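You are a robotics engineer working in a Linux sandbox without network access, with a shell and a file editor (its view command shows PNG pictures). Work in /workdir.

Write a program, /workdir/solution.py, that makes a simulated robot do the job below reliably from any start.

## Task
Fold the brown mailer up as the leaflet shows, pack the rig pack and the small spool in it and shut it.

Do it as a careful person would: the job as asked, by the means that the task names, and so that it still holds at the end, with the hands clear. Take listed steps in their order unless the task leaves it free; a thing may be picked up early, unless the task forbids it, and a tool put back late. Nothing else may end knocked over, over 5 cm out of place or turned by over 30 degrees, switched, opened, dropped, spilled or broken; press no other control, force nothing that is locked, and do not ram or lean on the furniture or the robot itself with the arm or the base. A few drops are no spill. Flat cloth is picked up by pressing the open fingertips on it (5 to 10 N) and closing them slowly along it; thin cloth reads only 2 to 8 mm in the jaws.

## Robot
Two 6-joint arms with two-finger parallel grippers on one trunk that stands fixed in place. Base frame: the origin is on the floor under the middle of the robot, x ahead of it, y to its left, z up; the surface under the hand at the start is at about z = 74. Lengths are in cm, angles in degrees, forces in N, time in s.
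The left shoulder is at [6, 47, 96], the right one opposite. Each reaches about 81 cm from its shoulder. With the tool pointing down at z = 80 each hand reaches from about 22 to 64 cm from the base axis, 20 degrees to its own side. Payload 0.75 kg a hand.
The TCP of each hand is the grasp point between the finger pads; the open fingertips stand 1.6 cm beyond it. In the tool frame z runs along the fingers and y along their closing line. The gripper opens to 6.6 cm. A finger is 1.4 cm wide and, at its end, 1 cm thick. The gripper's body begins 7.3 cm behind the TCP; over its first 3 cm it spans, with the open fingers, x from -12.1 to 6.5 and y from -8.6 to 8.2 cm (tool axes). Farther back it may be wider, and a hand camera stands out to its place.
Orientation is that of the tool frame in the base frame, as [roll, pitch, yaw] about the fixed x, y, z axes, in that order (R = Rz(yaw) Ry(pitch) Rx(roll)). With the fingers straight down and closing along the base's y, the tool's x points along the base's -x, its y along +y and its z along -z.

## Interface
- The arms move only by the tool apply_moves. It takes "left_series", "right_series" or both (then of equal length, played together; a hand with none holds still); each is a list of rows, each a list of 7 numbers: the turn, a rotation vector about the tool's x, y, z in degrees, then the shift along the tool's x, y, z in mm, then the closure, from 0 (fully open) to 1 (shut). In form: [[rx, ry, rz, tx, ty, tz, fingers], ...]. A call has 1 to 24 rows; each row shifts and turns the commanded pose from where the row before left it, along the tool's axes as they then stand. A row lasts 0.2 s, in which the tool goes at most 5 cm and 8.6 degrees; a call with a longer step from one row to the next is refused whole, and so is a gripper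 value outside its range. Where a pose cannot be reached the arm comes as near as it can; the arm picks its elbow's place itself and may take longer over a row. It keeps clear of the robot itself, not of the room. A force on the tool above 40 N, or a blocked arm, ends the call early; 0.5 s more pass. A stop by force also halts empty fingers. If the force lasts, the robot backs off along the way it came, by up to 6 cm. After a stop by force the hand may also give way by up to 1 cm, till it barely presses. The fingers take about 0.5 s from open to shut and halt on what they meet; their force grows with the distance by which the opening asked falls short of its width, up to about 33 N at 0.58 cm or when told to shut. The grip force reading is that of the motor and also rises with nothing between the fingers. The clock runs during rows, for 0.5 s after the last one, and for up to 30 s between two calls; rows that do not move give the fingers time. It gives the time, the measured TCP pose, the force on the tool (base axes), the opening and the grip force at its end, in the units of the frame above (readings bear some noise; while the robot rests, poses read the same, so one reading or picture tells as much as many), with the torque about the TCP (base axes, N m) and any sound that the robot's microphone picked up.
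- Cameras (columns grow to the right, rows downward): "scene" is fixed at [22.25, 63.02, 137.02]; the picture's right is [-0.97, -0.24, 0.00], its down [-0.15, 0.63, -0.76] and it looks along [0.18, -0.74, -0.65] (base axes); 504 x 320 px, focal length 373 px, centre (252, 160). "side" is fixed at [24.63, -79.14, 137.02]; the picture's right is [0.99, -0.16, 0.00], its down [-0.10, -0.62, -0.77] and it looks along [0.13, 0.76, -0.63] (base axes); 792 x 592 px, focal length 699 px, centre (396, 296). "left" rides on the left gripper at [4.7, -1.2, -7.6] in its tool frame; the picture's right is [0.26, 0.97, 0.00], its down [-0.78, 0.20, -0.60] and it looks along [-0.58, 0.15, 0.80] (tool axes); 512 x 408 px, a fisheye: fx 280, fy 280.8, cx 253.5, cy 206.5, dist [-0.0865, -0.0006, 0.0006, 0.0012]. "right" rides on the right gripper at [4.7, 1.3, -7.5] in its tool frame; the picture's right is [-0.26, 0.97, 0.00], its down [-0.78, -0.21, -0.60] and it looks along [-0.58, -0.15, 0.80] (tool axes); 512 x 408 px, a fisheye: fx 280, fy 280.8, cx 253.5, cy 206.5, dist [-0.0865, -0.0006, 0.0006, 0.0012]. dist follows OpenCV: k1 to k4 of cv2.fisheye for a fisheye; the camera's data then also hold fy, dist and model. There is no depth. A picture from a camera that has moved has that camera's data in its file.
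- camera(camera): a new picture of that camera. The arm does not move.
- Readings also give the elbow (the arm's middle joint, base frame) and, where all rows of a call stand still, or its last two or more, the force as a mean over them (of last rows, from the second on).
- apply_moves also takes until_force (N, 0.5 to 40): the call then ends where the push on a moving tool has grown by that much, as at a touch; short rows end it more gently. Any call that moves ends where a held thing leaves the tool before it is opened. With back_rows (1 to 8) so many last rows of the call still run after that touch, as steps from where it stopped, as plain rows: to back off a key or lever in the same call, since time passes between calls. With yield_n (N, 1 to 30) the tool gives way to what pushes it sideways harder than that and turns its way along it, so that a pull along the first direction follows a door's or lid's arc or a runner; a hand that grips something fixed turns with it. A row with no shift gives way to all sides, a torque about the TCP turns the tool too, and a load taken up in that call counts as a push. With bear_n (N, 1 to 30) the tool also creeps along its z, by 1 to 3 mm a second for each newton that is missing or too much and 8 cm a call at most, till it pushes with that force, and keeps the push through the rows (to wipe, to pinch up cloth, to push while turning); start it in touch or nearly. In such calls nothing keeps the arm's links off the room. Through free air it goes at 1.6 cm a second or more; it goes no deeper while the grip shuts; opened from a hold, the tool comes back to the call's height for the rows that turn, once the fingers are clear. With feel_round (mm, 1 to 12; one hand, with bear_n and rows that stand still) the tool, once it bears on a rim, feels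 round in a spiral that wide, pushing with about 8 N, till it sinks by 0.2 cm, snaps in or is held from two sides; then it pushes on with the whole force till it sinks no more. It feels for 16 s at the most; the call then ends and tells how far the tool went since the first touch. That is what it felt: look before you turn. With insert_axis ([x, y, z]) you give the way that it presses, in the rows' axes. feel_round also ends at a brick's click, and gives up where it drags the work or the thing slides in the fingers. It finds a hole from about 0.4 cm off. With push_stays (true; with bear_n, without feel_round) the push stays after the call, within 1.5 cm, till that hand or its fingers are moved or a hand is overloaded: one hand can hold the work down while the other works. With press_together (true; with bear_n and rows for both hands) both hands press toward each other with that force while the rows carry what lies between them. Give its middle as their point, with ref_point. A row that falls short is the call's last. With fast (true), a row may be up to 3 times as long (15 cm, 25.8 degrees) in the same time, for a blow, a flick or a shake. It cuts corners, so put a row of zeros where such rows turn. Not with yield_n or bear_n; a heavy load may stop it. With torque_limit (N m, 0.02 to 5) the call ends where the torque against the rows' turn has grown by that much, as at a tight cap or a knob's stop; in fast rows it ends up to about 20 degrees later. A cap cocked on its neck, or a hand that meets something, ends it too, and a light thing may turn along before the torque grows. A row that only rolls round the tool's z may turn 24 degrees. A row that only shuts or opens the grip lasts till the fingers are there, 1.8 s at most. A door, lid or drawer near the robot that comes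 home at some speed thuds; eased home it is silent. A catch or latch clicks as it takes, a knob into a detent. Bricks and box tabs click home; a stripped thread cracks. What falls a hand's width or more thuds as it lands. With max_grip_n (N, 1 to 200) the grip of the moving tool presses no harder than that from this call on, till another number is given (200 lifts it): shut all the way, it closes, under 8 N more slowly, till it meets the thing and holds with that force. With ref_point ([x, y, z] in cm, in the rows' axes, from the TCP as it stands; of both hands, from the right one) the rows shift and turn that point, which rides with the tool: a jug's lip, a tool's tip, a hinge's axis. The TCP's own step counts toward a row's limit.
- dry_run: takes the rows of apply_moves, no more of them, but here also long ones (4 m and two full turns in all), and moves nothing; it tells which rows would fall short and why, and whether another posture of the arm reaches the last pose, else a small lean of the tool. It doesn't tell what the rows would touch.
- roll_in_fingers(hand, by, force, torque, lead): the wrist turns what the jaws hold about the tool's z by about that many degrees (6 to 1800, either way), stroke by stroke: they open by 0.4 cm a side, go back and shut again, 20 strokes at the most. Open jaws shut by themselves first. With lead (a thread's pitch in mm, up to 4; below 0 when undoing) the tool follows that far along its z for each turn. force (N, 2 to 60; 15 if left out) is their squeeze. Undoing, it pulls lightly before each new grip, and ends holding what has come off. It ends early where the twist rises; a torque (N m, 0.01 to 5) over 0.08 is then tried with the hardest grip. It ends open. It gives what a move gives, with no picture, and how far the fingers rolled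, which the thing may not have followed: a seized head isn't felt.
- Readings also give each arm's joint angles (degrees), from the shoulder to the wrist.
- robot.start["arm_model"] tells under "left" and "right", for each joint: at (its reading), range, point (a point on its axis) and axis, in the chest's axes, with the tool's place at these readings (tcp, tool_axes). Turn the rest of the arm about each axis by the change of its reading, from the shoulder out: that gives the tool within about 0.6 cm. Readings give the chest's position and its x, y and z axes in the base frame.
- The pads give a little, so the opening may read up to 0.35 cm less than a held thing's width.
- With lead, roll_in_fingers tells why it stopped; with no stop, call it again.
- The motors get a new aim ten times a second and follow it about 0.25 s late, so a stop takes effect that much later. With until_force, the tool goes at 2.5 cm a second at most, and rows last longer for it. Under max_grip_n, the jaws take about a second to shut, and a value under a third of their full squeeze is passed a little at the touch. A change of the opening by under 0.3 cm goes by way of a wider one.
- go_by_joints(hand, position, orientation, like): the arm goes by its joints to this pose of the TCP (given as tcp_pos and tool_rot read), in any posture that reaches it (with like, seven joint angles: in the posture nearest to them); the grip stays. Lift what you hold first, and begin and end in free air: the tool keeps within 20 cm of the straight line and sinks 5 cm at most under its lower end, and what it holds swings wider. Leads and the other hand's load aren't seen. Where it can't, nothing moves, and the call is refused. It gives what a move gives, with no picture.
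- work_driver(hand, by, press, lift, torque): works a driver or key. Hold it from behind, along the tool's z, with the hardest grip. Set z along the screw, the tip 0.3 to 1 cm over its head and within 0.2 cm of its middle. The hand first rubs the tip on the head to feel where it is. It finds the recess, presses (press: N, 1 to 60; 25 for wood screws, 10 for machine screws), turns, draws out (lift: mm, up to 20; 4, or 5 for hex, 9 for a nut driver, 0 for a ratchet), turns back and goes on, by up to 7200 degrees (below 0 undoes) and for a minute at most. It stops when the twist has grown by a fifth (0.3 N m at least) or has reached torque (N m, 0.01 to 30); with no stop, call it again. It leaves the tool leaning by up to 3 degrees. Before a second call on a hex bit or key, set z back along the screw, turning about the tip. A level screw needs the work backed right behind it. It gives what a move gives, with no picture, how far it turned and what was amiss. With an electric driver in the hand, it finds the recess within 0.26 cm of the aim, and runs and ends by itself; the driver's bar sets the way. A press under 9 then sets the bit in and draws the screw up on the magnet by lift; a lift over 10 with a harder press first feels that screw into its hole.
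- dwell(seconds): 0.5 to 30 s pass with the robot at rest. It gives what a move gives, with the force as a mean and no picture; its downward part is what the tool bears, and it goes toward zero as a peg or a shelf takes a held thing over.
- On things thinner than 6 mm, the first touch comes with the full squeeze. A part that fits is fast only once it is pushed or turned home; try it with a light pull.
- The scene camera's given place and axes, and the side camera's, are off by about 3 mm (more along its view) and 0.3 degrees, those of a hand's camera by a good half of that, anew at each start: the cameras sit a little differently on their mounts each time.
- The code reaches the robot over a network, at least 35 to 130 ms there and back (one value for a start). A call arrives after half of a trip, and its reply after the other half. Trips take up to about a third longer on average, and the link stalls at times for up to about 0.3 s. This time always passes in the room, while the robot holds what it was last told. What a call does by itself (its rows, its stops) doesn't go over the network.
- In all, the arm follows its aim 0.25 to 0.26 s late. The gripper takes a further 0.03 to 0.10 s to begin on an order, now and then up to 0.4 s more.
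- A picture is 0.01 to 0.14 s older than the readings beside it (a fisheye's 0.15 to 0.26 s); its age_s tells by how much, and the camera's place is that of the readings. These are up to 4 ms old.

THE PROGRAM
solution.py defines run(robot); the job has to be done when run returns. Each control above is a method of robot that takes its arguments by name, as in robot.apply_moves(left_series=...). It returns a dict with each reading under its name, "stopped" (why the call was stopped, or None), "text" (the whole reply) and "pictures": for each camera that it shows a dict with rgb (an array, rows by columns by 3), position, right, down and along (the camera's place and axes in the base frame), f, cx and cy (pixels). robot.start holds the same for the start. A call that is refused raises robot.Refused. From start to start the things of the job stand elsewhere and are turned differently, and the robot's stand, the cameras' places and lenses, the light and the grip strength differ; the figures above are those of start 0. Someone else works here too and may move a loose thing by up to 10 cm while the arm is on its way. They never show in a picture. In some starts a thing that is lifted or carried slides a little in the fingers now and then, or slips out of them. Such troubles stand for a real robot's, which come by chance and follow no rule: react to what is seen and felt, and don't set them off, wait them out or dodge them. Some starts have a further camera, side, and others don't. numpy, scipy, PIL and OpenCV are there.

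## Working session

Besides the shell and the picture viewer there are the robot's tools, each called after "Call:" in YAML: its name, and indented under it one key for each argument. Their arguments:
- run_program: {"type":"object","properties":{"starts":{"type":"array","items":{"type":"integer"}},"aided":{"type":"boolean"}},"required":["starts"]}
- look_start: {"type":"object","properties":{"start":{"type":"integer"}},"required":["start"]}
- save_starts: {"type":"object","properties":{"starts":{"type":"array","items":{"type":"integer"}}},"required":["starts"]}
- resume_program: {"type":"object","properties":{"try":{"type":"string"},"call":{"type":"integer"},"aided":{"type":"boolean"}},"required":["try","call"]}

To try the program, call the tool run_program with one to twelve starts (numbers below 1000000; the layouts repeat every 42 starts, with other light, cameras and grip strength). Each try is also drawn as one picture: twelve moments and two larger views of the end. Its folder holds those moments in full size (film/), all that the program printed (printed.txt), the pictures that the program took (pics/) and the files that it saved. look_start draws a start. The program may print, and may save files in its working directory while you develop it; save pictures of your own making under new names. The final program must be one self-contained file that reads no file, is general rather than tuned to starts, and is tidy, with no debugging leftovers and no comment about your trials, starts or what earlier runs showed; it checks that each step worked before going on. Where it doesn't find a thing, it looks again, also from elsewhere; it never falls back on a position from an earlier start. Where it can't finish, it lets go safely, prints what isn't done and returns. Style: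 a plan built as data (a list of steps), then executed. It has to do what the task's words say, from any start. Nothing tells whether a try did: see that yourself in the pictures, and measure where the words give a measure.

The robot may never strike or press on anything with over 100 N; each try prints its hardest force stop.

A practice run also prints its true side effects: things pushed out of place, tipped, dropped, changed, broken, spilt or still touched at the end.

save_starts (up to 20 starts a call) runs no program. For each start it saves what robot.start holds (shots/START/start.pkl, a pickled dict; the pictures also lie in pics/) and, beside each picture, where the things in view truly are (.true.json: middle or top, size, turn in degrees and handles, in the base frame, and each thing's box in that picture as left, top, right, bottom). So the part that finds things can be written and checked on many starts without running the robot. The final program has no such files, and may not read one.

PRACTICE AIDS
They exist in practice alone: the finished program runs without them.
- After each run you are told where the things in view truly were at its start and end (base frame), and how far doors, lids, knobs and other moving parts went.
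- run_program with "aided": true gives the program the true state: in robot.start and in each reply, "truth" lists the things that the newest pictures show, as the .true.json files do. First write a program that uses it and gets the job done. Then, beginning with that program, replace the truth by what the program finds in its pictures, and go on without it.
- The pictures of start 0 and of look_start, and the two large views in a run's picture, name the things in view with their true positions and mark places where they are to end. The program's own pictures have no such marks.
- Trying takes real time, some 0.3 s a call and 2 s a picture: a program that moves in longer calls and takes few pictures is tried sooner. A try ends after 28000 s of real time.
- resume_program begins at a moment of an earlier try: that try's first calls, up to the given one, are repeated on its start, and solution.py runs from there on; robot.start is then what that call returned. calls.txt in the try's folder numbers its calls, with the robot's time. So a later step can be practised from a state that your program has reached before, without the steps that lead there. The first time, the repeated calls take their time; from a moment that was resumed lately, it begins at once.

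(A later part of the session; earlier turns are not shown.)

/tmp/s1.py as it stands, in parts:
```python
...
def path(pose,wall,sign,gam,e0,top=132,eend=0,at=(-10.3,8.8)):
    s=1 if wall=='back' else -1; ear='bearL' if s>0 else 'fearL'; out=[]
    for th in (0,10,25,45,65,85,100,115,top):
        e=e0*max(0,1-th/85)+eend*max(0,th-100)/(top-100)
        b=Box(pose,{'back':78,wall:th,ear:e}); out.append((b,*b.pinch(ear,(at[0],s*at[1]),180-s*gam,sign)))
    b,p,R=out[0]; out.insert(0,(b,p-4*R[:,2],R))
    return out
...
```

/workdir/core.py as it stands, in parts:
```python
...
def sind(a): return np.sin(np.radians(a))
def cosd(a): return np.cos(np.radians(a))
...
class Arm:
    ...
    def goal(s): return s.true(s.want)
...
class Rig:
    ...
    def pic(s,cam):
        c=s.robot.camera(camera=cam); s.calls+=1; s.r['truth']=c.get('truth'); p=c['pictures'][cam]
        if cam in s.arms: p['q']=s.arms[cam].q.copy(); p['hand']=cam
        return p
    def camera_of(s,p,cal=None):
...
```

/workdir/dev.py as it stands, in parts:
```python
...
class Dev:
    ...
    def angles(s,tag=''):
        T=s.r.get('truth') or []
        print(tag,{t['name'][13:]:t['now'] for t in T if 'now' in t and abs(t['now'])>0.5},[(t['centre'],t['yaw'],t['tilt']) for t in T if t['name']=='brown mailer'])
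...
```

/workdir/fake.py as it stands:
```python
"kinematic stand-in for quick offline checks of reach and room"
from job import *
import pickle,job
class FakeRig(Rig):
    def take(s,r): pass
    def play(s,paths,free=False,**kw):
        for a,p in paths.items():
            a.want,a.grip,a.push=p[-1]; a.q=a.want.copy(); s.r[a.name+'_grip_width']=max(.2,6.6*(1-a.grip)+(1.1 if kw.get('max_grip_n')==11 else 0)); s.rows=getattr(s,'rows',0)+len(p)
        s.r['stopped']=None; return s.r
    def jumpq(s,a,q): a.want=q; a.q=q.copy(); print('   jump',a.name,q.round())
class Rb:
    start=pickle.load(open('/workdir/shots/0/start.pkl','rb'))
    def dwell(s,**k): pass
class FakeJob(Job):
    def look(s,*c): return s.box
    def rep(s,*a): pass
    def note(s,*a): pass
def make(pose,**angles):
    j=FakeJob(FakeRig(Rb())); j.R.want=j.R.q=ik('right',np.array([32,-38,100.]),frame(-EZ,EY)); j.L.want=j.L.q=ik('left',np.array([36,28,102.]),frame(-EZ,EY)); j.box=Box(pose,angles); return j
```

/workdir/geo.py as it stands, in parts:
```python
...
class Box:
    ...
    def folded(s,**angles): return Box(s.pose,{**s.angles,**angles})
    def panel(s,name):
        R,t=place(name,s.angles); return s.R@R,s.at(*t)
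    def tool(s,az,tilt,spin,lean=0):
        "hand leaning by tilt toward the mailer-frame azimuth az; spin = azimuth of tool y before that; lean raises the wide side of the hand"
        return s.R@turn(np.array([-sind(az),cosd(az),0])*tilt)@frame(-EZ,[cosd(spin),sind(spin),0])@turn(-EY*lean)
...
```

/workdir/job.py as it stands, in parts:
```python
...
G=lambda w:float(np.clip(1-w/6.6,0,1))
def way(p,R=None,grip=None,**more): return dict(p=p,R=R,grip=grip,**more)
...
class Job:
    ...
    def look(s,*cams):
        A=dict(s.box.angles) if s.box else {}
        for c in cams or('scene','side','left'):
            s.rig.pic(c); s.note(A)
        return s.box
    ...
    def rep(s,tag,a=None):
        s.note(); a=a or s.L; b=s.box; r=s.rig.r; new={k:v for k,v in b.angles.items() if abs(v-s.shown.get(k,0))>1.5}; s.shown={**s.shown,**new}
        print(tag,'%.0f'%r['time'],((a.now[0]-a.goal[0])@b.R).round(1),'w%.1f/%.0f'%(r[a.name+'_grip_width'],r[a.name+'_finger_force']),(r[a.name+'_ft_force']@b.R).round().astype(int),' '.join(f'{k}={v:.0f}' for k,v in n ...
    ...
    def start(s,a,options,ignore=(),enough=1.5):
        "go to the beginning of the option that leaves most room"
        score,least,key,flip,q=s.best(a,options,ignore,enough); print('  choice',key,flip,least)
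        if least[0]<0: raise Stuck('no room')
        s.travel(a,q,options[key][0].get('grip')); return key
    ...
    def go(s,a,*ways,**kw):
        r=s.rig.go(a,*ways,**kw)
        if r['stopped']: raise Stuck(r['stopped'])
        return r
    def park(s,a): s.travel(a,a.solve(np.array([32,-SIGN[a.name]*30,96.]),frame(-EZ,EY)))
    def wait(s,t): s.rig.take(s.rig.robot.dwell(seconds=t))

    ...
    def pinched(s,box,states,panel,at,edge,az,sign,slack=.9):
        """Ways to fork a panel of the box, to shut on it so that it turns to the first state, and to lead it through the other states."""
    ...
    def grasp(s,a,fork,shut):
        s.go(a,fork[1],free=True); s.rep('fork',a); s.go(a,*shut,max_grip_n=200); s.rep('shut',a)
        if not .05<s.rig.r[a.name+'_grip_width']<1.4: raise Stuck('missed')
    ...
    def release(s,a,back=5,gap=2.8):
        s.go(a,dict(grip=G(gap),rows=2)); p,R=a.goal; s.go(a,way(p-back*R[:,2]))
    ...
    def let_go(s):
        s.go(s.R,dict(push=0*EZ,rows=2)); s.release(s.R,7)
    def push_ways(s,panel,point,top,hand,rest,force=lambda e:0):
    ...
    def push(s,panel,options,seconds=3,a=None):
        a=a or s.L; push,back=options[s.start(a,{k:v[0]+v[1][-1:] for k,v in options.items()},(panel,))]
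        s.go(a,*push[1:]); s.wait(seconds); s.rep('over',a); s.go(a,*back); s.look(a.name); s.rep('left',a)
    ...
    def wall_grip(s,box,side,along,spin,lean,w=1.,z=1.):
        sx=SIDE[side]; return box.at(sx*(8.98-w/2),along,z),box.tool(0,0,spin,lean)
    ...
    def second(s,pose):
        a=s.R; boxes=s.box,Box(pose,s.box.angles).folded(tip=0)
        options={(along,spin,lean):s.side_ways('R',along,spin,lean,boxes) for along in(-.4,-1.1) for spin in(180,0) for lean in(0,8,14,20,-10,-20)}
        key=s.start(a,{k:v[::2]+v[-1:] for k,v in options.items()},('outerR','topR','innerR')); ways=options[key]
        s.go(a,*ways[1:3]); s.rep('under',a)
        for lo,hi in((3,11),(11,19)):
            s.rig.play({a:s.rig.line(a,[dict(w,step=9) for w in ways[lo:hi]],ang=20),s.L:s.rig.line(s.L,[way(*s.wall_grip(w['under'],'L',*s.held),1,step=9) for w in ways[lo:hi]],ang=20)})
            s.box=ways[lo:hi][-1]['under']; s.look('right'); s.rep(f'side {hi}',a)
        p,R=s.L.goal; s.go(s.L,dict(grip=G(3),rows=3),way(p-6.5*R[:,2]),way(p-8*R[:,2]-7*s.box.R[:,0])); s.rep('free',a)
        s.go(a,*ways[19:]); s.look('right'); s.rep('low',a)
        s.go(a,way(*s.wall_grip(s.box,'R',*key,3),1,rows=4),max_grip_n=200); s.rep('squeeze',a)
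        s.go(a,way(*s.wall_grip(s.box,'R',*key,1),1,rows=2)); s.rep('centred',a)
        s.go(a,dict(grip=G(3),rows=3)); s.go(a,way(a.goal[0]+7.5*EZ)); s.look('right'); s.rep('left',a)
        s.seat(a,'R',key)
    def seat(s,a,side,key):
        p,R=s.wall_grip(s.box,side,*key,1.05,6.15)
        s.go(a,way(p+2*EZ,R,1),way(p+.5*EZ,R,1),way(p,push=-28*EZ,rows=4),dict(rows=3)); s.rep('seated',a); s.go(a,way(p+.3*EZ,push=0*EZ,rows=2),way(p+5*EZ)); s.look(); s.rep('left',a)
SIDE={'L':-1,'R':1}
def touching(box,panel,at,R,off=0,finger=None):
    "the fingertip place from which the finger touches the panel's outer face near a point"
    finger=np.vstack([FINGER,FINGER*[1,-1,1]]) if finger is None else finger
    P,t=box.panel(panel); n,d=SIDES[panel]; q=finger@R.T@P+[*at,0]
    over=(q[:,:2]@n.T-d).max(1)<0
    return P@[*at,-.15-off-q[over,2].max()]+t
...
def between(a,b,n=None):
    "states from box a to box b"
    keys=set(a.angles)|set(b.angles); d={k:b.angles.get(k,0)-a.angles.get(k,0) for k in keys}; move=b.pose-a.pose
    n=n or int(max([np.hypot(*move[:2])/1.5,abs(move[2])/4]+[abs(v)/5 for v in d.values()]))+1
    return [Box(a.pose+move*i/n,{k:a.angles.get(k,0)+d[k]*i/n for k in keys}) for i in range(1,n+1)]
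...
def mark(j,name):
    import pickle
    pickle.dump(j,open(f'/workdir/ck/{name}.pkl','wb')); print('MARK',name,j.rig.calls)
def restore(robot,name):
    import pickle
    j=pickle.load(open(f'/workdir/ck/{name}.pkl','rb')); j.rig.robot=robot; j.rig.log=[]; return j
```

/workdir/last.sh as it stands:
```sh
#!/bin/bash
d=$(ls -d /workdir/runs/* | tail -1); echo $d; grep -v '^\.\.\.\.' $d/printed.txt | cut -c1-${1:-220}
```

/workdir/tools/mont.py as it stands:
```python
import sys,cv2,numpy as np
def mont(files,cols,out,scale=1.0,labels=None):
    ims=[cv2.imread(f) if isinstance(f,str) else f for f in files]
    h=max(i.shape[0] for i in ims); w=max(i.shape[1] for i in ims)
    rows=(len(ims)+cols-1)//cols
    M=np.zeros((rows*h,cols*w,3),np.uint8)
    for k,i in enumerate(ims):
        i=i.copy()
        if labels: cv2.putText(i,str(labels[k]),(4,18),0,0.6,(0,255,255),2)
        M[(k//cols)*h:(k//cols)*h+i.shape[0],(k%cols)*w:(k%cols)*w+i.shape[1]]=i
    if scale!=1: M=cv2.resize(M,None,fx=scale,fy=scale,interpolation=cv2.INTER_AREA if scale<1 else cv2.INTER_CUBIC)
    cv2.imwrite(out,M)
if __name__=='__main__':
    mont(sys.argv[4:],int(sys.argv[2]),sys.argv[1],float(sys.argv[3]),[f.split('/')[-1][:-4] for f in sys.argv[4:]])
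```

View /workdir/view/a.png

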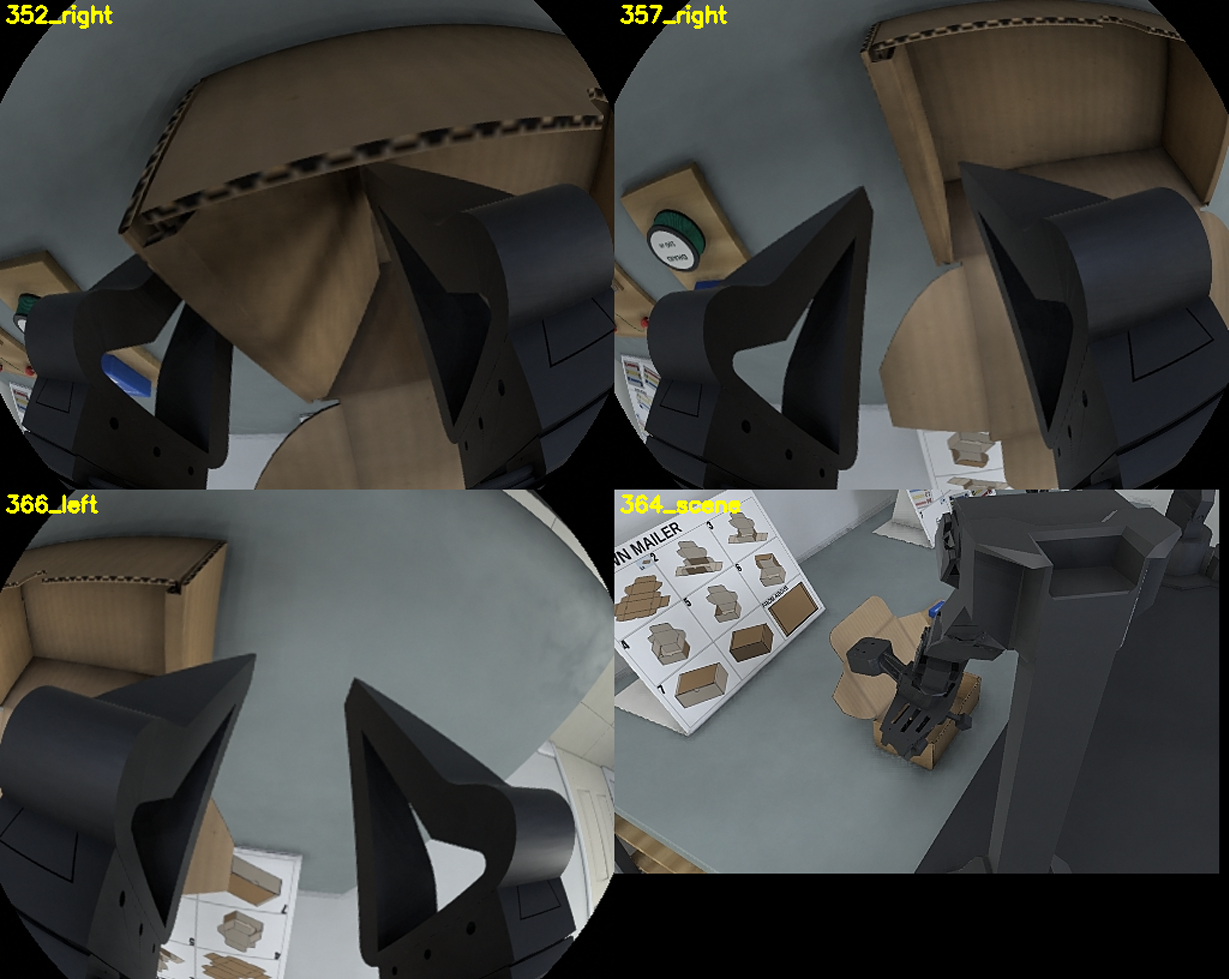

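```bash
cd /workdir
python - <<'E'
s=open('job.py').read()
s=s.replace("SIDE={'L'",'''    def rock(s,a,side,key):
        box=s.box; along,spin,lean=key; p,R=s.wall_grip(box,side,*key); inward=box.tool(90+90*SIDE[side],8,spin,lean)
        s.go(a,way(p,R,1,rows=2),dict(rows=2),max_grip_n=200); s.rep('squeeze',a)
        s.go(a,way(p,inward,push=-5*EZ,rows=3),way(p,R,rows=2),way(p,inward,rows=3),way(p,R,push=0*EZ,rows=2)); s.rep('rocked',a)
        s.go(a,dict(grip=G(3),rows=3),way(p+7.5*EZ)); s.look(a.name)
    def hold_lid(s,angle=-8):
        a=s.R; box=s.box.folded(wingR=0); options={}
        for slope in(10,22,34):
            for sign in(1,-1):
                at=np.array([5.6,15.5]); edge=at+7.1/cosd(slope)*np.array([cosd(slope),sind(slope)])
                options[slope,sign]=s.pinched(box,[box]+between(box,box.folded(lid=angle)),'lid',at,edge,slope,sign,2)
        fork,shut,lead=options[s.start(a,{k:v[0]+v[2][-1:] for k,v in options.items()},('lid','wingR','tuck'))]
        s.grasp(a,fork,shut); s.go(a,*lead,dict(push=-6*EZ,rows=2)); s.look(); s.rep('hold',a)
    def wing(s,side,top=156):
        sx=SIDE[side]; options={}
        for az in(0,-20,20):
            for tilt in(50,65,80):
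                for spin in(0,90,180,270):
                    R=s.box.tool(90-sx*(90+az),tilt,spin); options[az,tilt,spin]=s.push_ways('wing'+side,(sx*11.3,16.4),top,lambda e:R,85)
        s.push('wing'+side,options,a=s.L if sx<0 else s.R)
    def tuck(s,top=118):
        options={}
        for az,tilt in((180,35),(180,55),(150,35)):
            for spin in range(0,360,45):
                R=s.box.tool(az,tilt,spin); options[az,tilt,spin]=s.push_ways('tuck',(-4,24.4),top,lambda e:R,62)
        s.push('tuck',options,2)
    def hold_tuck(s):
        a=s.L; box=s.box; options={}
        for az in(90,115,135):
            for sign in(1,-1):
                at=np.array([-2,23.]); edge=at+3.2/sind(az)*np.array([cosd(az),sind(az)])
                options[az,sign]=s.pinched(box,[box],'tuck',at,edge,az,sign,1.3)
        fork,shut,lead=options[s.start(a,{k:v[0]+v[2][-1:] for k,v in options.items()},('tuck',))]
        s.grasp(a,fork,shut); s.go(a,*lead,dict(push=-12*EZ,rows=2)); s.look(); s.rep('hold',a)
    def shut_ways(s,along,spin):
        box=s.box; ways=[]; ahead=-box.R[:,1]; lid,tuck=box.angles['lid'],box.angles['tuck']
        keys=np.array([[lid,tuck,0],[15,80,0],[30,93,0],[42,105,8],[52,112,16],[63,112,22]])
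        for t in np.arange(0,len(keys)-.9,.25):
            lid,tuck,tilt=[np.interp(t,range(len(keys)),k) for k in keys.T]; b=box.folded(lid=lid,tuck=tuck); R=box.tool(270,tilt,spin); across=R[:,1]*np.sign(R[:,1]@ahead)
            P,o=b.panel('tuck'); B=P@[along,24.3,-.15]+o; P,o=b.panel('lid'); corner=P@[along,21.1,-.15]+o
            w=min(6.6,max((B-corner)@across,((B-corner)@P[:,2])/(across@P[:,2]))+np.interp(lid,(0,35),(1.2,0)))
            ways.append(way(B-w/2*across,R,G(w),box=b))
        A=P.T@(B-w*across-o); R=box.tool(270,0,spin); down=[]
        for lid in(68,75,82,90):
            b=box.folded(lid=lid,tuck=90); P,o=b.panel('lid'); down.append(way(P@A+o+ahead*3,box.tool(270,np.interp(lid,(63,80),(22,0)),spin),G(6),box=b))
        return [way(ways[0]['p']+5*EZ,ways[0]['R'],ways[0]['grip'])]+ways,down
    def shut(s):
        a=s.L; options={(along,spin):s.shut_ways(along,spin) for along in(-2.5,0) for spin in(90,270)}
        ways,down=options[s.start(a,{k:v[0][::2]+v[1] for k,v in options.items()},('tuck','lid'))]
        for lo,hi in((1,6),(6,10),(10,14),(14,18),(18,22)):
            s.go(a,*ways[lo:hi]); s.rep(f'shut {hi}'); print('     ',{k:round(ways[hi-1]['box'].angles[k]) for k in('lid','tuck')})
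        s.look()
        for w in down: s.go(a,w); s.rep('down')
        s.go(a,dict(push=-12*EZ,rows=4)); s.rep('pressed'); s.go(a,dict(push=0*EZ,rows=2),way(a.goal[0]+7*EZ)); s.wait(3); s.look(); s.rep('left')
SIDE={'L\'''',1)
open('job.py','w').write(s)
E
cat > /tmp/t4.py <<'E'
import sys; sys.path.insert(0,'/workdir')
from fake import *
j=make((32,13,-89),front=88,back=89,lid=-35,fearL=90,bearL=90,outerL=90,topL=90,innerL=90,fearR=90,bearR=90,outerR=90,topR=90,innerR=90,wingR=15,tuck=0)
j.rig.jumpq=lambda a,q:(setattr(a,'want',q),setattr(a,'q',q.copy()))
F=lambda **k:setattr(j,'box',j.box.folded(**k))
j.hold_lid(); F(lid=-8,wingR=0); j.wing('L'); F(wingL=88); j.tuck(); F(tuck=66); j.hold_tuck(); j.let_go(); j.wing('R'); F(wingR=88); j.release(j.L); j.park(j.R); j.shut()
E
time python /tmp/t4.py | sed 's/np.float64//g'
```

```text
  choice (34, 1) False ((2.0), 'joints')
  choice (0, 65, 270) False (2.3, 'lid')
  choice (180, 55, 225) False (3.0, 'lid')
  choice (115, 1) True (2.6, 'wingL')
  choice (-20, 65, 270) False (1.7, 'lid')
  choice (0, 90) False (3.8, 'robot')
      {'lid': 15, 'tuck': 80}
      {'lid': 30, 'tuck': 93}
      {'lid': 42, 'tuck': 105}
      {'lid': 52, 'tuck': 112}
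      {'lid': 63, 'tuck': 112}
real	0m21.124s
user	0m20.742s
sys	0m0.234s
```

```bash
cd /workdir && cat > solution.py <<'E'
import sys; sys.path.insert(0,'/workdir')
from job import *
def run(robot):
    j=restore(robot,'sides'); a=j.R; key=(-.4,180,14)
    try:
        p,R=j.wall_grip(j.box,'R',*key); j.start(a,{0:[way(p+7.5*EZ,R,G(3.4)),way(p,R,G(3.4))]},('outerR','topR','innerR','fearR','bearR')); j.go(a,way(p,R))
        j.rock(a,'R',key); j.seat(a,'R',key); mark(j,'box')
        j.hold_lid(); j.wing('L'); j.tuck(); j.hold_tuck(); j.let_go(); j.wing('R'); j.go(j.L,dict(push=0*EZ,rows=2)); j.release(j.L); j.park(j.R); j.look(); j.rep('flaps'); mark(j,'flaps'); j.shut()
    except Stuck as e: print('STUCK',e); j.look()
E
```

```text
(no output)
```

Call:
resume_program:
  try: "065_start13"
  call: 315
  aided: true

```text
start 13: the program ran to its end; ended at 502 s after 18 calls; force stops 0; side effects: post box right inner is still touched; picture: runs/066_start13/film.png
truly, at the start (base frame, cm): brown mailer middle [37.4, 14.4, 74.1], turned -76.0 degrees; rig pack middle [43.8, -16.5, 75.7], turned -98.0 degrees; brown mailer inside top [37.7, 14.5, 74.3], turned -76.0 degrees; small spool middle [34.6, -15.1, 75.7], turned -98.0 degrees; order board middle [39.3, -15.8, 74.4], turned -98.0 degrees; brown mailer right inner wall middle [41.8, -3.2, 74.1], turned to -0.0 degrees (shut 90.0, open 0.0); brown mailer right wall top middle [41.0, -0.2, 74.1], turned to -0.0 degrees (shut 90.0, open 0.0); brown mailer right front ear middle [32.3, 2.0, 74.1], turned to -0.0 degrees (shut 90.0, open 0.0); brown mailer right outer wall middle [40.2, 3.0, 74.1], turned to -0.0 degrees (shut 90.0, open 0.0); brown mailer right back ear middle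 [47.7, 5.9, 74.1], turned to 0.0 degrees (shut 90.0, open 0.0); brown mailer front wall middle [29.6, 12.4, 74.1], turned to 0.0 degrees (shut 90.0, open 0.0); brown mailer left front ear middle [27.1, 22.8, 74.1], turned to -0.0 degrees (shut 90.0, open 0.0); brown mailer left outer wall middle [34.5, 25.8, 74.1], turned to -0.0 degrees (shut 90.0, open 0.0); brown mailer back wall middle [45.2, 16.3, 74.1], turned to -0.0 degrees (shut 90.0, open 0.0); yellow beaded hook middle [27.7, -35.8, 75.6], turned -82.0 degrees; brown mailer left wall top middle [33.7, 28.9, 74.1], turned to -0.0 degrees (shut 90.0, open 0.0)
truly, at the end (base frame, cm): brown mailer middle [27.9, -21.5, 78.6], turned -54.0 degrees; rig pack middle [44.4, -16.0, 75.7], turned -102.0 degrees; brown mailer right inner wall middle [37.2, -27.9, 81.3], turned to 68.7 degrees (shut 90.0, open 0.0); brown mailer right wall top middle [38.1, -30.6, 80.3], turned to 54.4 degrees (shut 90.0, open 0.0); brown mailer right outer wall middle [35.5, -29.7, 79.0], turned to 41.5 degrees (shut 90.0, open 0.0); brown mailer right back ear middle [36.2, -26.1, 77.6], turned to 86.3 degrees (shut 90.0, open 0.0); brown mailer front wall middle [27.0, -22.7, 84.4], turned to 88.7 degrees (shut 90.0, open 0.0); brown mailer right lid wing middle [43.6, -21.9, 80.0], turned to 39.1 degrees (shut 90.0, open 0.0); brown mailer back wall middle [32.4, -18.1, 76.7], turned to 88.4 degrees (shut 90.0, open 0.0); brown mailer lid middle [38.3, -14.1, 79.5], turned to -30.5 degrees (shut 90.0, open 0.0); blue beaded hook middle [36.2, -37.6, 75.6], turned -96.0 degrees; order board middle [40.0, -14.9, 74.4], turned -102.0 degrees; yellow beaded hook middle [27.7, -35.8, 75.6], turned -82.0 degrees; brown mailer left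 wall top middle [26.6, -12.4, 83.2], turned to 89.1 degrees (shut 90.0, open 0.0); brown mailer left inner wall middle [25.0, -13.8, 81.3], turned to 90.2 degrees (shut 90.0, open 0.0); brown mailer left front ear middle [23.2, -14.8, 83.4], turned to 89.4 degrees (shut 90.0, open 0.0)
truly, parts that move: brown mailer right inner wall turns from 90 (shut) to 0 (open) degrees: -0 at the start, -0 to 110.6 on the way, 68.7 at the end; brown mailer right wall top turns from 90 (shut) to 0 (open) degrees: -0 at the start, -0 to 98.9 on the way, 54.4 at the end; brown mailer right front ear turns from 90 (shut) to 0 (open) degrees: -0 at the start, -0 to 90 on the way, 87.3 at the end; brown mailer right outer wall turns from 90 (shut) to 0 (open) degrees: -0 at the start, -0.5 to 90.4 on the way, 41.5 at the end; brown mailer right back ear turns from 90 (shut) to 0 (open) degrees: 0 at the start, 0 to 90 on the way, 86.3 at the end; brown mailer front wall turns from 90 (shut) to 0 (open) degrees: 0 at the start, 0 to 88.7 on the way, 88.7 at the end; brown mailer left front ear turns from 90 (shut) to 0 (open) degrees: -0 at the start, -0 to 90 on the way, 89.4 at the end; brown mailer left outer wall turns from 90 (shut) to 0 (open) degrees: -0 at the start, -0 to 90.4 on the way, 89.5 at the end
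  choice 0 False (1.3, 'wingR')
squeeze 478 [-0.1 -0.1 -0.2] w0.0/15 [ 2 -2  1] lid=-32 bearR=86 fearR=87 back=88 innerR=64 front=88 [ 25.2 -22.7 -56. ] TILT 58
rocked 480 [-0.1 -0.1 -0.1] w0.0/16 [-4  5 -2]  [ 25.2 -22.7 -56. ] TILT 58
seated 487 [ 0.2 -1.1 -0.7] w0.0/16 [-2  0  2] outerR=35 innerR=70 topR=55 [ 25.2 -23.7 -68. ] TILT 18
left 488 [ 0.  -0.1  0.1] w0.0/16 [ 0  0 -3] outerR=43 innerR=62 topR=50 [ 25.4 -23.8 -66. ] TILT 18
MARK box 326
  choice (22, -1) False (2.9, 'table')
fork 500 [0.2 0.4 1.3] w4.3/0 [1 2 0] lid=-29 wingR=82 topL=89 [ 26.4 -21.8 -54. ] TILT 24
shut 501 [-0.2  0.1  0.3] w0.0/17 [-1 -1  1] lid=-30 innerR=69 wingR=39 innerL=90 [ 27.9 -21.5 -54. ] TILT 48
STUCK missed
```

```bash
cd /workdir && P=runs/066_start13; ls $P/film; sed -n '315,322p' $P/calls.txt; python tools/mont.py view/a.png 3 0.65 $(ls $P/film/*.png | tail -6)
```

```text
00_435s.png
01_435s.png
02_459s.png
03_459s.png
04_487s.png
05_487s.png
06_489s.png
07_489s.png
08_501s.png
09_501s.png
10_502s.png
11_502s.png
315 470.6 s camera
316 475.1 s apply_moves
317 476.4 s apply_moves
318 477.8 s apply_moves
319 480.4 s apply_moves
320 482.4 s apply_moves
321 482.5 s camera
322 487.1 s apply_moves
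```

View /workdir/view/a.png

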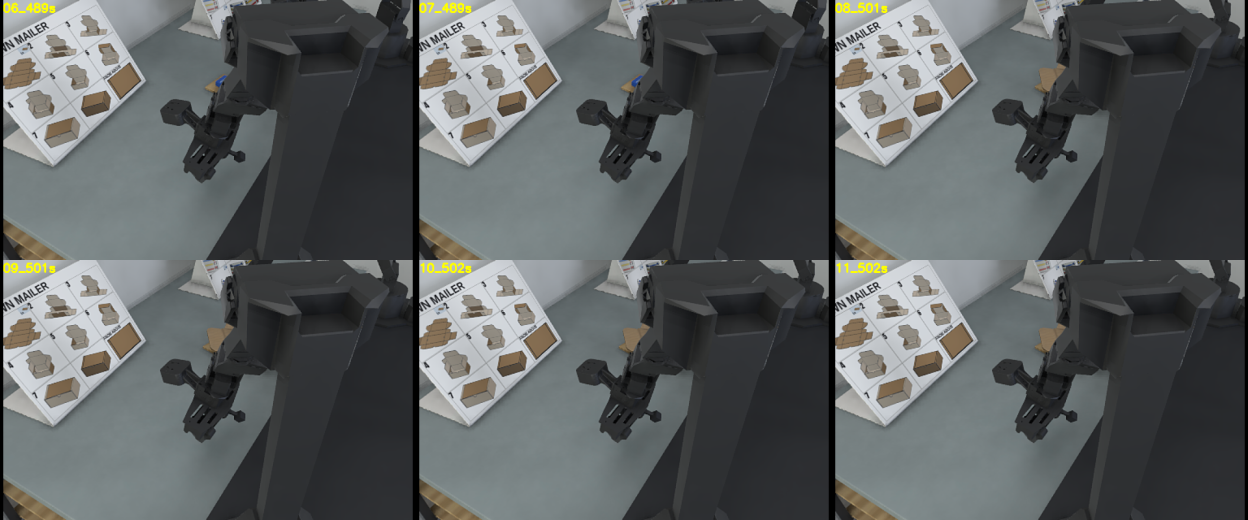

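```bash
cd /workdir && python - <<'E'
s=open('job.py').read()
a=s.index("        s.go(a,way(*s.wall_grip(s.box,'R',*key,3),1,rows=4)"); b=s.index("        s.seat(a,'R',key)")
s=s[:a]+"        s.rock(a,'R',key)\n"+s[b:]
open('job.py','w').write(s)
E
cat > solution.py <<'E'
import sys; sys.path.insert(0,'/workdir')
from job import *
def run(robot):
    j=restore(robot,'ears2')
    try:
        j.second((31,11,-90)); mark(j,'box')
        if j.box.angles['topR']<80: return
        j.hold_lid(); j.wing('L'); j.tuck(); j.hold_tuck(); j.let_go(); j.wing('R'); j.go(j.L,dict(push=0*EZ,rows=2)); j.release(j.L); j.park(j.R); j.look(); j.rep('flaps'); mark(j,'flaps'); j.shut()
    except Stuck as e: print('STUCK',e); j.look()
E
```

```text
(no output)
```

Call:
resume_program:
  try: "064_start13"
  call: 291
  aided: true

```text
start 13: the program ran to its end; ended at 592 s after 84 calls; force stops 0; side effects: none; picture: runs/067_start13/film.png
truly, at the start (base frame, cm): brown mailer middle [37.4, 14.4, 74.1], turned -76.0 degrees; rig pack middle [43.8, -16.5, 75.7], turned -98.0 degrees; brown mailer inside top [37.7, 14.5, 74.3], turned -76.0 degrees; small spool middle [34.6, -15.1, 75.7], turned -98.0 degrees; order board middle [39.3, -15.8, 74.4], turned -98.0 degrees; brown mailer right inner wall middle [41.8, -3.2, 74.1], turned to -0.0 degrees (shut 90.0, open 0.0); brown mailer right wall top middle [41.0, -0.2, 74.1], turned to -0.0 degrees (shut 90.0, open 0.0); brown mailer right front ear middle [32.3, 2.0, 74.1], turned to -0.0 degrees (shut 90.0, open 0.0); brown mailer right outer wall middle [40.2, 3.0, 74.1], turned to -0.0 degrees (shut 90.0, open 0.0); brown mailer right back ear middle [47.7, 5.9, 74.1], turned to 0.0 degrees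 (shut 90.0, open 0.0); brown mailer front wall middle [29.6, 12.4, 74.1], turned to 0.0 degrees (shut 90.0, open 0.0); brown mailer left front ear middle [27.1, 22.8, 74.1], turned to -0.0 degrees (shut 90.0, open 0.0); brown mailer left outer wall middle [34.5, 25.8, 74.1], turned to -0.0 degrees (shut 90.0, open 0.0); brown mailer back wall middle [45.2, 16.3, 74.1], turned to -0.0 degrees (shut 90.0, open 0.0); yellow beaded hook middle [27.7, -35.8, 75.6], turned -82.0 degrees; brown mailer left wall top middle [33.7, 28.9, 74.1], turned to -0.0 degrees (shut 90.0, open 0.0)
truly, at the end (base frame, cm): brown mailer middle [24.4, 10.9, 74.2], turned -84.0 degrees; rig pack middle [43.8, -16.5, 75.7], turned -98.0 degrees; brown mailer inside top [24.8, 10.9, 74.3], turned -84.0 degrees; small spool middle [34.6, -15.1, 75.7], turned -98.0 degrees; brown mailer tuck flap middle [26.7, 11.1, 90.5], turned to 74.0 degrees (shut 90.0, open 0.0); brown mailer lid middle [29.2, 11.4, 84.9], turned to 0.2 degrees (shut 90.0, open 0.0); brown mailer left lid wing middle [26.3, 18.8, 84.9], turned to 91.3 degrees (shut 90.0, open 0.0); brown mailer left wall top middle [23.4, 19.4, 80.0], turned to 90.2 degrees (shut 90.0, open 0.0); brown mailer right lid wing middle [28.1, 3.2, 84.9], turned to 80.1 degrees (shut 90.0, open 0.0); brown mailer back wall middle [29.4, 11.5, 77.1], turned to 91.3 degrees (shut 90.0, open 0.0); brown mailer left inner wall middle [23.5, 19.0, 77.1], turned to 89.1 degrees (shut 90.0, open 0.0); brown mailer left outer wall middle [23.4, 19.7, 77.1], turned to 89.5 degrees (shut 90.0, open 0.0); brown mailer front wall middle [19.2, 10.3, 77.0], turned to 88.4 degrees (shut 90.0, open 0.0); brown mailer right wall top middle [25.4, 2.4,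 79.9], turned to 94.9 degrees (shut 90.0, open 0.0); brown mailer right inner wall middle [25.3, 2.8, 77.1], turned to 84.4 degrees (shut 90.0, open 0.0); brown mailer right outer wall middle [25.4, 2.1, 77.1], turned to 89.5 degrees (shut 90.0, open 0.0)
truly, parts that move: brown mailer right inner wall turns from 90 (shut) to 0 (open) degrees: -0 at the start, -0 to 110.4 on the way, 84.4 at the end; brown mailer right wall top turns from 90 (shut) to 0 (open) degrees: -0 at the start, -0 to 98.5 on the way, 94.9 at the end; brown mailer right front ear turns from 90 (shut) to 0 (open) degrees: -0 at the start, -0 to 90 on the way, 89.4 at the end; brown mailer right outer wall turns from 90 (shut) to 0 (open) degrees: -0 at the start, -0.5 to 90.4 on the way, 89.5 at the end; brown mailer right back ear turns from 90 (shut) to 0 (open) degrees: 0 at the start, 0 to 90 on the way, 89.4 at the end; brown mailer front wall turns from 90 (shut) to 0 (open) degrees: 0 at the start, 0 to 88.5 on the way, 88.4 at the end; brown mailer left front ear turns from 90 (shut) to 0 (open) degrees: -0 at the start, -0 to 90 on the way, 89.4 at the end; brown mailer left outer wall turns from 90 (shut) to 0 (open) degrees: -0 at the start, -0 to 90.4 on the way, 89.5 at the end
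] TILT 1
left 466 [ 0.1  0.1 -0.1] w0.0/17 [ 1  0 -2] lid=-35 [ 31.5  11.4 -89. ] 
MARK box 310
  choice (34, -1) False (np.float64(2.6), 'joints')
fork 476 [-0.1 -0.1  0.1] w4.3/0 [ 2 -4  0]  [ 31.5  11.4 -89. ] 
shut 478 [-0.2  0.1  0.1] w0.3/21 [-1  1  1] wingR=0 [ 31.5  11.4 -88. ] TILT 1
hold 480 [-0.1  0.1  0.1] w0.3/21 [-2  4  6] lid=-9 [ 31.5  11.3 -89. ] 
  choice (0, 50, 270) False (1.7, 'lid')
over 502 [-0.   0.1  0.1] w0.0/16 [-3 -2  0] wingL=160 [ 31.4  11.2 -89. ] 
left 504 [ 0.   0.  -0.2] w0.0/16 [ 0  3 -2] wingL=92 [ 31.4  11.2 -89. ] 
  choice (180, 55, 270) False (3.1, 'lid')
over 520 [0.3 0.2 0.7] w0.0/16 [0 0 6] tuck=103 lid=-4 [ 30.5  11.2 -87. ] TILT 4
left 522 [0.  0.1 0.1] w0.0/17 [2 3 0] tuck=55 [ 30.5  11.2 -87. ] TILT 4
  choice (115, 1) True (np.float64(2.4), 'joints')
fork 529 [-0.1 -0.2  0.1] w2.9/0 [-2 -2  0]  [ 30.6  11.2 -88. ] TILT 4
shut 531 [0.1 0.5 0.6] w0.2/18 [-6 -1  6] tuck=61 [ 30.7  11.2 -88. ] TILT 4
hold 532 [0.  0.4 0.5] w0.2/18 [ 1  5 12]  [ 30.7  11.2 -88. ] TILT 4
  choice (-20, 65, 90) False (1.8, 'lid')
over 552 [ 0.1  0.2 -0.2] w0.0/17 [ 6 -4  0] tuck=66 wingR=141 lid=-14 [ 30.6  11.3 -87. ] 
left 555 [-0.3  0.  -0.1] w0.0/16 [-2  4 -1] wingR=81 [ 30.6  11.3 -87. ] 
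flaps 563 [-0.2 -0.1 -0.1] w2.8/0 [ 2  1 -2] tuck=55 [ 30.2  11.6 -85. ] 
MARK flaps 353
  choice (-2.5, 90) False (3.0, 'robot')
shut 6 571 [0.1 0.  0.2] w4.2/1 [3 1 2] tuck=82 lid=13 [ 30.1  11.4 -85. ] 
      {'lid': 15, 'tuck': 80}
shut 10 572 [0.1 0.4 0.4] w4.3/2 [-1  4  9] tuck=93 lid=26 [ 30.4  11.5 -86. ] 
      {'lid': 30, 'tuck': 93}
shut 14 574 [0.3 0.6 1.2] w4.5/3 [1 4 7] tuck=112 [ 29.5  11.3 -84. ] 
      {'lid': 42, 'tuck': 105}
   !! ['stopped in row 4 (left hand): the held thing left the tool; the commanded pose is now the measured one']
shut 18 578 [ 0.1 -0.   0.1] w4.4/11 [ 0  0 -2] tuck=127 lid=12 [ 26.2  11.  -85. ] TILT 2
      {'lid': 52, 'tuck': 112}
shut 22 580 [0.2 0.  0.5] w5.1/21 [-1 -1 11] tuck=79 lid=25 [ 25.9  10.9 -83. ] TILT 5
      {'lid': 63, 'tuck': 112}
down 582 [0.2 0.1 0. ] w6.1/0 [-1  1 -1] tuck=76 lid=12 [ 25.5  10.7 -83. ] TILT 1
down 583 [0.3 0.3 0.3] w6.1/2 [-3  0  3] tuck=84 lid=6 [ 25.1  10.7 -83. ] 
down 584 [0.3 0.5 0.8] w6.1/0 [-6 -2 14] tuck=90 lid=0 [ 24.8  10.8 -84. ] TILT 1
down 585 [0.6 0.7 1.5] w6.1/0 [-7  1 27] tuck=92 [ 24.8  10.8 -84. ] TILT 1
pressed 586 [0.6 0.7 1.5] w6.0/0 [-5  0 26]  [ 24.8  10.8 -84. ] TILT 1
left 591 [ 0.3 -0.   0.2] w6.0/0 [ 1  0 -1] tuck=74 [ 24.4  10.9 -84. ]
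```

```bash
cd /workdir; ./last.sh | sed -n 5,12p; cat > solution.py <<'E'
import sys; sys.path.insert(0,'/workdir')
from job import *
def run(robot):
    j=restore(robot,'box')
    try:
        j.look(); j.rep('check')
        if j.box.angles['topR']<80: return
        j.hold_lid(); j.wing('L'); j.tuck(); j.hold_tuck(); j.let_go(); j.wing('R',176); j.go(j.L,dict(push=0*EZ,rows=2)); j.release(j.L); j.park(j.R); j.look(); j.rep('flaps'); mark(j,'flaps'); j.shut()
    except Stuck as e: print('STUCK',e); j.look()
E
```

```text
side 19 450 [0.  0.1 0.3] w5.6/0 [ 6 -1  3] outerR=90 bearR=90 tip=0 fearR=90 topR=74 innerR=12 [ 31.2  11.2 -89. ] 
free 453 [-0.1  0.1  0.3] w5.7/0 [ 4 -1  1] innerR=10 [ 31.2  11.3 -89. ] 
low 456 [-0.2  0.1  0.5] w3.8/1 [ 6 -1  4] topR=98 innerR=52 [ 31.3  11.3 -89. ] 
squeeze 457 [-0.1  0.   0.4] w0.9/21 [-4  2  1] topR=70 innerR=110 [ 31.6  11.6 -89. ] 
rocked 460 [-0.2 -0.1  0.3] w0.9/21 [-6  2  0] topR=77 innerR=104 [ 31.6  11.6 -90. ] 
   !! ['heard: click']
seated 465 [ 0.  -0.   0.3] w0.0/17 [ 1  2 25] topR=95 innerR=84 [ 31.6  11.5 -89. ] TILT 1
left 466 [ 0.1  0.1 -0.1] w0.0/17 [ 1  0 -2] lid=-35 [ 31.5  11.4 -89. ] 
```

Call:
resume_program:
  try: "067_start13"
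  call: 310
  aided: true

```text
start 13: the program ran to its end; ended at 592 s after 66 calls; force stops 0; side effects: none; picture: runs/068_start13/film.png
truly, at the start (base frame, cm): brown mailer middle [37.4, 14.4, 74.1], turned -76.0 degrees; rig pack middle [43.8, -16.5, 75.7], turned -98.0 degrees; brown mailer inside top [37.7, 14.5, 74.3], turned -76.0 degrees; small spool middle [34.6, -15.1, 75.7], turned -98.0 degrees; order board middle [39.3, -15.8, 74.4], turned -98.0 degrees; brown mailer right inner wall middle [41.8, -3.2, 74.1], turned to -0.0 degrees (shut 90.0, open 0.0); brown mailer right wall top middle [41.0, -0.2, 74.1], turned to -0.0 degrees (shut 90.0, open 0.0); brown mailer right front ear middle [32.3, 2.0, 74.1], turned to -0.0 degrees (shut 90.0, open 0.0); brown mailer right outer wall middle [40.2, 3.0, 74.1], turned to -0.0 degrees (shut 90.0, open 0.0); brown mailer right back ear middle [47.7, 5.9, 74.1], turned to 0.0 degrees (shut 90.0, open 0.0); brown mailer front wall middle [29.6, 12.4, 74.1], turned to 0.0 degrees (shut 90.0, open 0.0); brown mailer left front ear middle [27.1, 22.8, 74.1], turned to -0.0 degrees (shut 90.0, open 0.0); brown mailer left outer wall middle [34.5, 25.8, 74.1], turned to -0.0 degrees (shut 90.0, open 0.0); brown mailer back wall middle [45.2, 16.3, 74.1], turned to -0.0 degrees (shut 90.0, open 0.0); yellow beaded hook middle [27.7, -35.8, 75.6], turned -82.0 degrees; brown mailer left wall top middle [33.7, 28.9, 74.1], turned to -0.0 degrees (shut 90.0, open 0.0)
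truly, at the end (base frame, cm): brown mailer middle [30.8, 12.0, 74.1], turned -84.0 degrees; rig pack middle [43.8, -16.5, 75.7], turned -98.0 degrees; brown mailer inside top [31.2, 12.1, 74.3], turned -84.0 degrees; small spool middle [34.6, -15.1, 75.7], turned -98.0 degrees; brown mailer tuck flap middle [25.6, 11.5, 86.1], turned to 45.4 degrees (shut 90.0, open 0.0); brown mailer lid middle [31.9, 12.1, 83.1], turned to 48.9 degrees (shut 90.0, open 0.0); brown mailer left lid wing middle [29.8, 19.6, 81.5], turned to 90.5 degrees (shut 90.0, open 0.0); brown mailer left wall top middle [29.9, 20.5, 80.0], turned to 90.2 degrees (shut 90.0, open 0.0); brown mailer front wall middle [25.6, 11.5, 77.0], turned to 88.8 degrees (shut 90.0, open 0.0); brown mailer right lid wing middle [31.3, 4.5, 81.6], turned to 95.4 degrees (shut 90.0, open 0.0); brown mailer left front ear middle [27.0, 20.2, 77.0], turned to 89.4 degrees (shut 90.0, open 0.0); brown mailer left inner wall middle [30.0, 20.1, 77.1], turned to 89.1 degrees (shut 90.0, open 0.0); brown mailer left outer wall middle [29.9, 20.8, 77.1], turned to 89.5 degrees (shut 90.0, open 0.0); brown mailer right wall top middle [31.6, 3.5, 79.9], turned to 94.7 degrees (shut 90.0, open 0.0); brown mailer back wall middle [35.8, 12.5, 77.1], turned to 91.3 degrees (shut 90.0, open 0.0); brown mailer right outer wall middle [31.6, 3.2, 77.1], turned to 89.5 degrees (shut 90.0, open 0.0)
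truly, parts that move: brown mailer right inner wall turns from 90 (shut) to 0 (open) degrees: -0 at the start, -0 to 110.4 on the way, 84.5 at the end; brown mailer right wall top turns from 90 (shut) to 0 (open) degrees: -0 at the start, -0 to 98.5 on the way, 94.7 at the end; brown mailer right front ear turns from 90 (shut) to 0 (open) degrees: -0 at the start, -0 to 90 on the way, 89.4 at the end; brown mailer right outer wall turns from 90 (shut) to 0 (open) degrees: -0 at the start, -0.5 to 90.4 on the way, 89.5 at the end; brown mailer right back ear turns from 90 (shut) to 0 (open) degrees: 0 at the start, 0 to 90 on the way, 89.5 at the end; brown mailer front wall turns from 90 (shut) to 0 (open) degrees: 0 at the start, 0 to 88.8 on the way, 88.8 at the end; brown mailer left front ear turns from 90 (shut) to 0 (open) degrees: -0 at the start, -0 to 90 on the way, 89.4 at the end; brown mailer left outer wall turns from 90 (shut) to 0 (open) degrees: -0 at the start, -0 to 90.4 on the way, 89.5 at the end
check 466 [ 0.1 -0.1  0. ] w3.0/0 [ 2  1 -2]  [ 31.5  11.4 -89. ] 
  choice (34, -1) False (np.float64(2.6), 'joints')
fork 476 [-0.  -0.1  0.1] w4.3/0 [ 3 -3  1]  [ 31.5  11.4 -89. ] 
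shut 478 [-0.2 -0.   0. ] w0.3/21 [1 2 3] wingR=1 [ 31.3  11.3 -88. ] TILT 1
hold 480 [-0.1 -0.1 -0. ] w0.3/21 [-2  1  5] lid=-9 [ 31.3  11.3 -89. ] 
  choice (0, 50, 270) False (1.6, 'lid')
over 503 [-0.  0.  0.] w0.0/16 [-2 -2  0] wingL=158 [ 31.3  11.2 -89. ] 
left 505 [ 0.   0.  -0.3] w0.0/16 [ 0  2 -1] wingL=91 [ 31.3  11.2 -89. ] 
  choice (180, 55, 270) False (3.1, 'lid')
over 521 [0.3 0.2 0.7] w0.0/16 [0 1 6] tuck=104 lid=-4 [ 30.3  11.2 -87. ] TILT 4
left 523 [-0.   0.   0.1] w0.0/17 [1 3 0] tuck=56 [ 30.5  11.2 -88. ] TILT 4
  choice (115, 1) True (np.float64(2.4), 'joints')
fork 530 [-0.1 -0.2  0.1] w2.9/0 [-2 -2  0]  [ 30.6  11.2 -88. ] TILT 3
shut 536 [0.1 0.3 0.4] w0.4/4 [-5 -1  4] tuck=64 [ 30.7  11.2 -88. ] TILT 4
hold 538 [0.1 0.1 0.2] w0.5/21 [ 2  4 11] tuck=68 [ 30.7  11.2 -88. ] TILT 3
  choice (0, 65, 90) False (1.6, 'lid')
over 558 [ 0.1  0.  -0.2] w0.0/16 [ 8 -6  2] wingR=166 lid=-16 [ 30.4  11.5 -88. ] 
left 560 [-0.4 -0.  -0.2] w0.0/16 [-2  2 -2] wingR=96 [ 30.4  11.5 -88. ] 
flaps 568 [-0.1 -0.1 -0.1] w2.7/0 [ 3  2 -2] tuck=56 [ 30.1  11.8 -86. ] 
MARK flaps 356
  choice (-2.5, 90) False (3.0, 'robot')
shut 6 575 [ 0.2 -0.1  0.2] w4.2/0 [3 3 1] tuck=81 lid=13 [ 30.1  11.6 -86. ] 
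      {'lid': 15, 'tuck': 80}
shut 10 576 [0.  0.1 0.1] w4.3/2 [0 0 4] tuck=82 lid=34 [ 30.8  11.7 -88. ] 
      {'lid': 30, 'tuck': 93}
shut 14 578 [0.2 0.1 0.5] w4.3/1 [2 1 2] tuck=84 lid=45 [ 31.1  11.6 -87. ] 
      {'lid': 42, 'tuck': 105}
shut 18 579 [ 0.2 -0.   0.2] w4.3/2 [ 1 -1  4] tuck=82 lid=58 [ 31.6  11.8 -87. ] 
      {'lid': 52, 'tuck': 112}
shut 22 581 [0.2 0.  0. ] w4.5/1 [ 1 -1  4] tuck=74 lid=70 [ 32.   11.9 -86. ] 
      {'lid': 63, 'tuck': 112}
down 582 [0.2 0.2 0.3] w6.0/0 [-1  0 -1] tuck=63 lid=64 [ 31.5  11.9 -85. ] TILT 1
down 583 [0.2 0.1 0.2] w6.0/0 [-3 -1  3] tuck=56 lid=74 [ 31.3  11.8 -86. ] 
down 584 [0.2 0.  0.2] w6.0/0 [-2 -2  2] lid=83 [ 31.3  11.8 -86. ] 
down 585 [0.3 0.1 0.6] w6.0/0 [-3 -2 17] tuck=33 lid=86 [ 31.3  11.8 -86. ] 
pressed 587 [0.3 0.1 0.5] w5.9/0 [-1 -2 16] tuck=31 [ 31.3  11.8 -86. ] 
left 592 [0.1 0.1 0.2] w6.0/0 [ 0  0 -2] tuck=45 lid=49 [ 30.8  12.  -84. ]
```

```bash
cd /workdir
python - <<'E'
s=open('core.py').read()
s=s.replace("s.calls+=1; s.r['truth']=c.get('truth');","s.calls+=1; s.r['truth']=c.get('truth')\n        if 'heard' in c['text']: print('   !! (camera)',re.findall('heard.*',c['text']))\n       ")
open('core.py','w').write(s)
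s=open('job.py').read()
s=s.replace("    def shut_ways(",'''    def prop(s):
        a=s.R; box=s.box; options={}
        for az in(25,38,50):
            for tilt in(45,58):
                for spin in range(0,360,45):
                    R=box.tool(az,tilt,spin); p=touching(box,'back',(1.5,9.3),R,-.1); options[az,tilt,spin]=[way(p+3*box.R[:,1]-4*R[:,2],R,1),way(p+1.5*box.R[:,1]),way(p)]
        s.go(a,*options[s.start(a,options,('back',))][1:]); s.look(); s.rep('prop',a)
    def shut_ways(''').replace("for along in(-2.5,0) for spin in(90,270)","for along in(0,) for spin in(90,270)")
open('job.py','w').write(s)
E
sed -n '/def pic/,/return p/p' core.py
cat > /tmp/t4.py <<'E'
import sys; sys.path.insert(0,'/workdir')
from fake import *
j=make((30,12,-86),front=88,back=89,lid=-14,fearL=90,bearL=90,outerL=90,topL=90,innerL=90,fearR=90,bearR=90,outerR=90,topR=90,innerR=90,wingR=95,wingL=91,tuck=56)
j.rig.jumpq=lambda a,q:(setattr(a,'want',q),setattr(a,'q',q.copy()))
j.prop(); j.shut()
E
python /tmp/t4.py | sed 's/np.float64//g' | head -4
cat > solution.py <<'E'
import sys; sys.path.insert(0,'/workdir')
from job import *
def run(robot):
    j=restore(robot,'flaps')
    try:
        j.look(); j.shown={}; j.rep('check'); j.prop(); j.shut()
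    except Stuck as e: print('STUCK',e); j.look()
E
```

```text
    def pic(s,cam):
        c=s.robot.camera(camera=cam); s.calls+=1; s.r['truth']=c.get('truth')
        if 'heard' in c['text']: print('   !! (camera)',re.findall('heard.*',c['text']))
        p=c['pictures'][cam]
        if cam in s.arms: p['q']=s.arms[cam].q.copy(); p['hand']=cam
        return p
[(-9.0, 'reach', (38, 45, 0), False), (-9.0, 'reach', (38, 45, 0), True), (-9.0, 'reach', (38, 45, 45), False), (-9.0, 'reach', (38, 45, 45), True), (-9.0, 'reach', (38, 45, 90), False)]
  choice (25, 45, 0) False ((-5.3), 'joints')Traceback (most recent call last):
  File "/tmp/t4.py", line 5, in <module>
    j.prop(); j.shut()
    ~~~~~~^^
  File "/workdir/job.py", line 328, in prop
    s.go(a,*options[s.start(a,options,('back',))][1:]); s.look(); s.rep('prop',a)
                    ~~~~~~~^^^^^^^^^^^^^^^^^^^^^
  File "/workdir/job.py", line 68, in start
    if least[0]<0: raise Stuck('no room')
                   ^^^^^^^^^^^^^^^^^^^^^^
job.Stuck: no room
```

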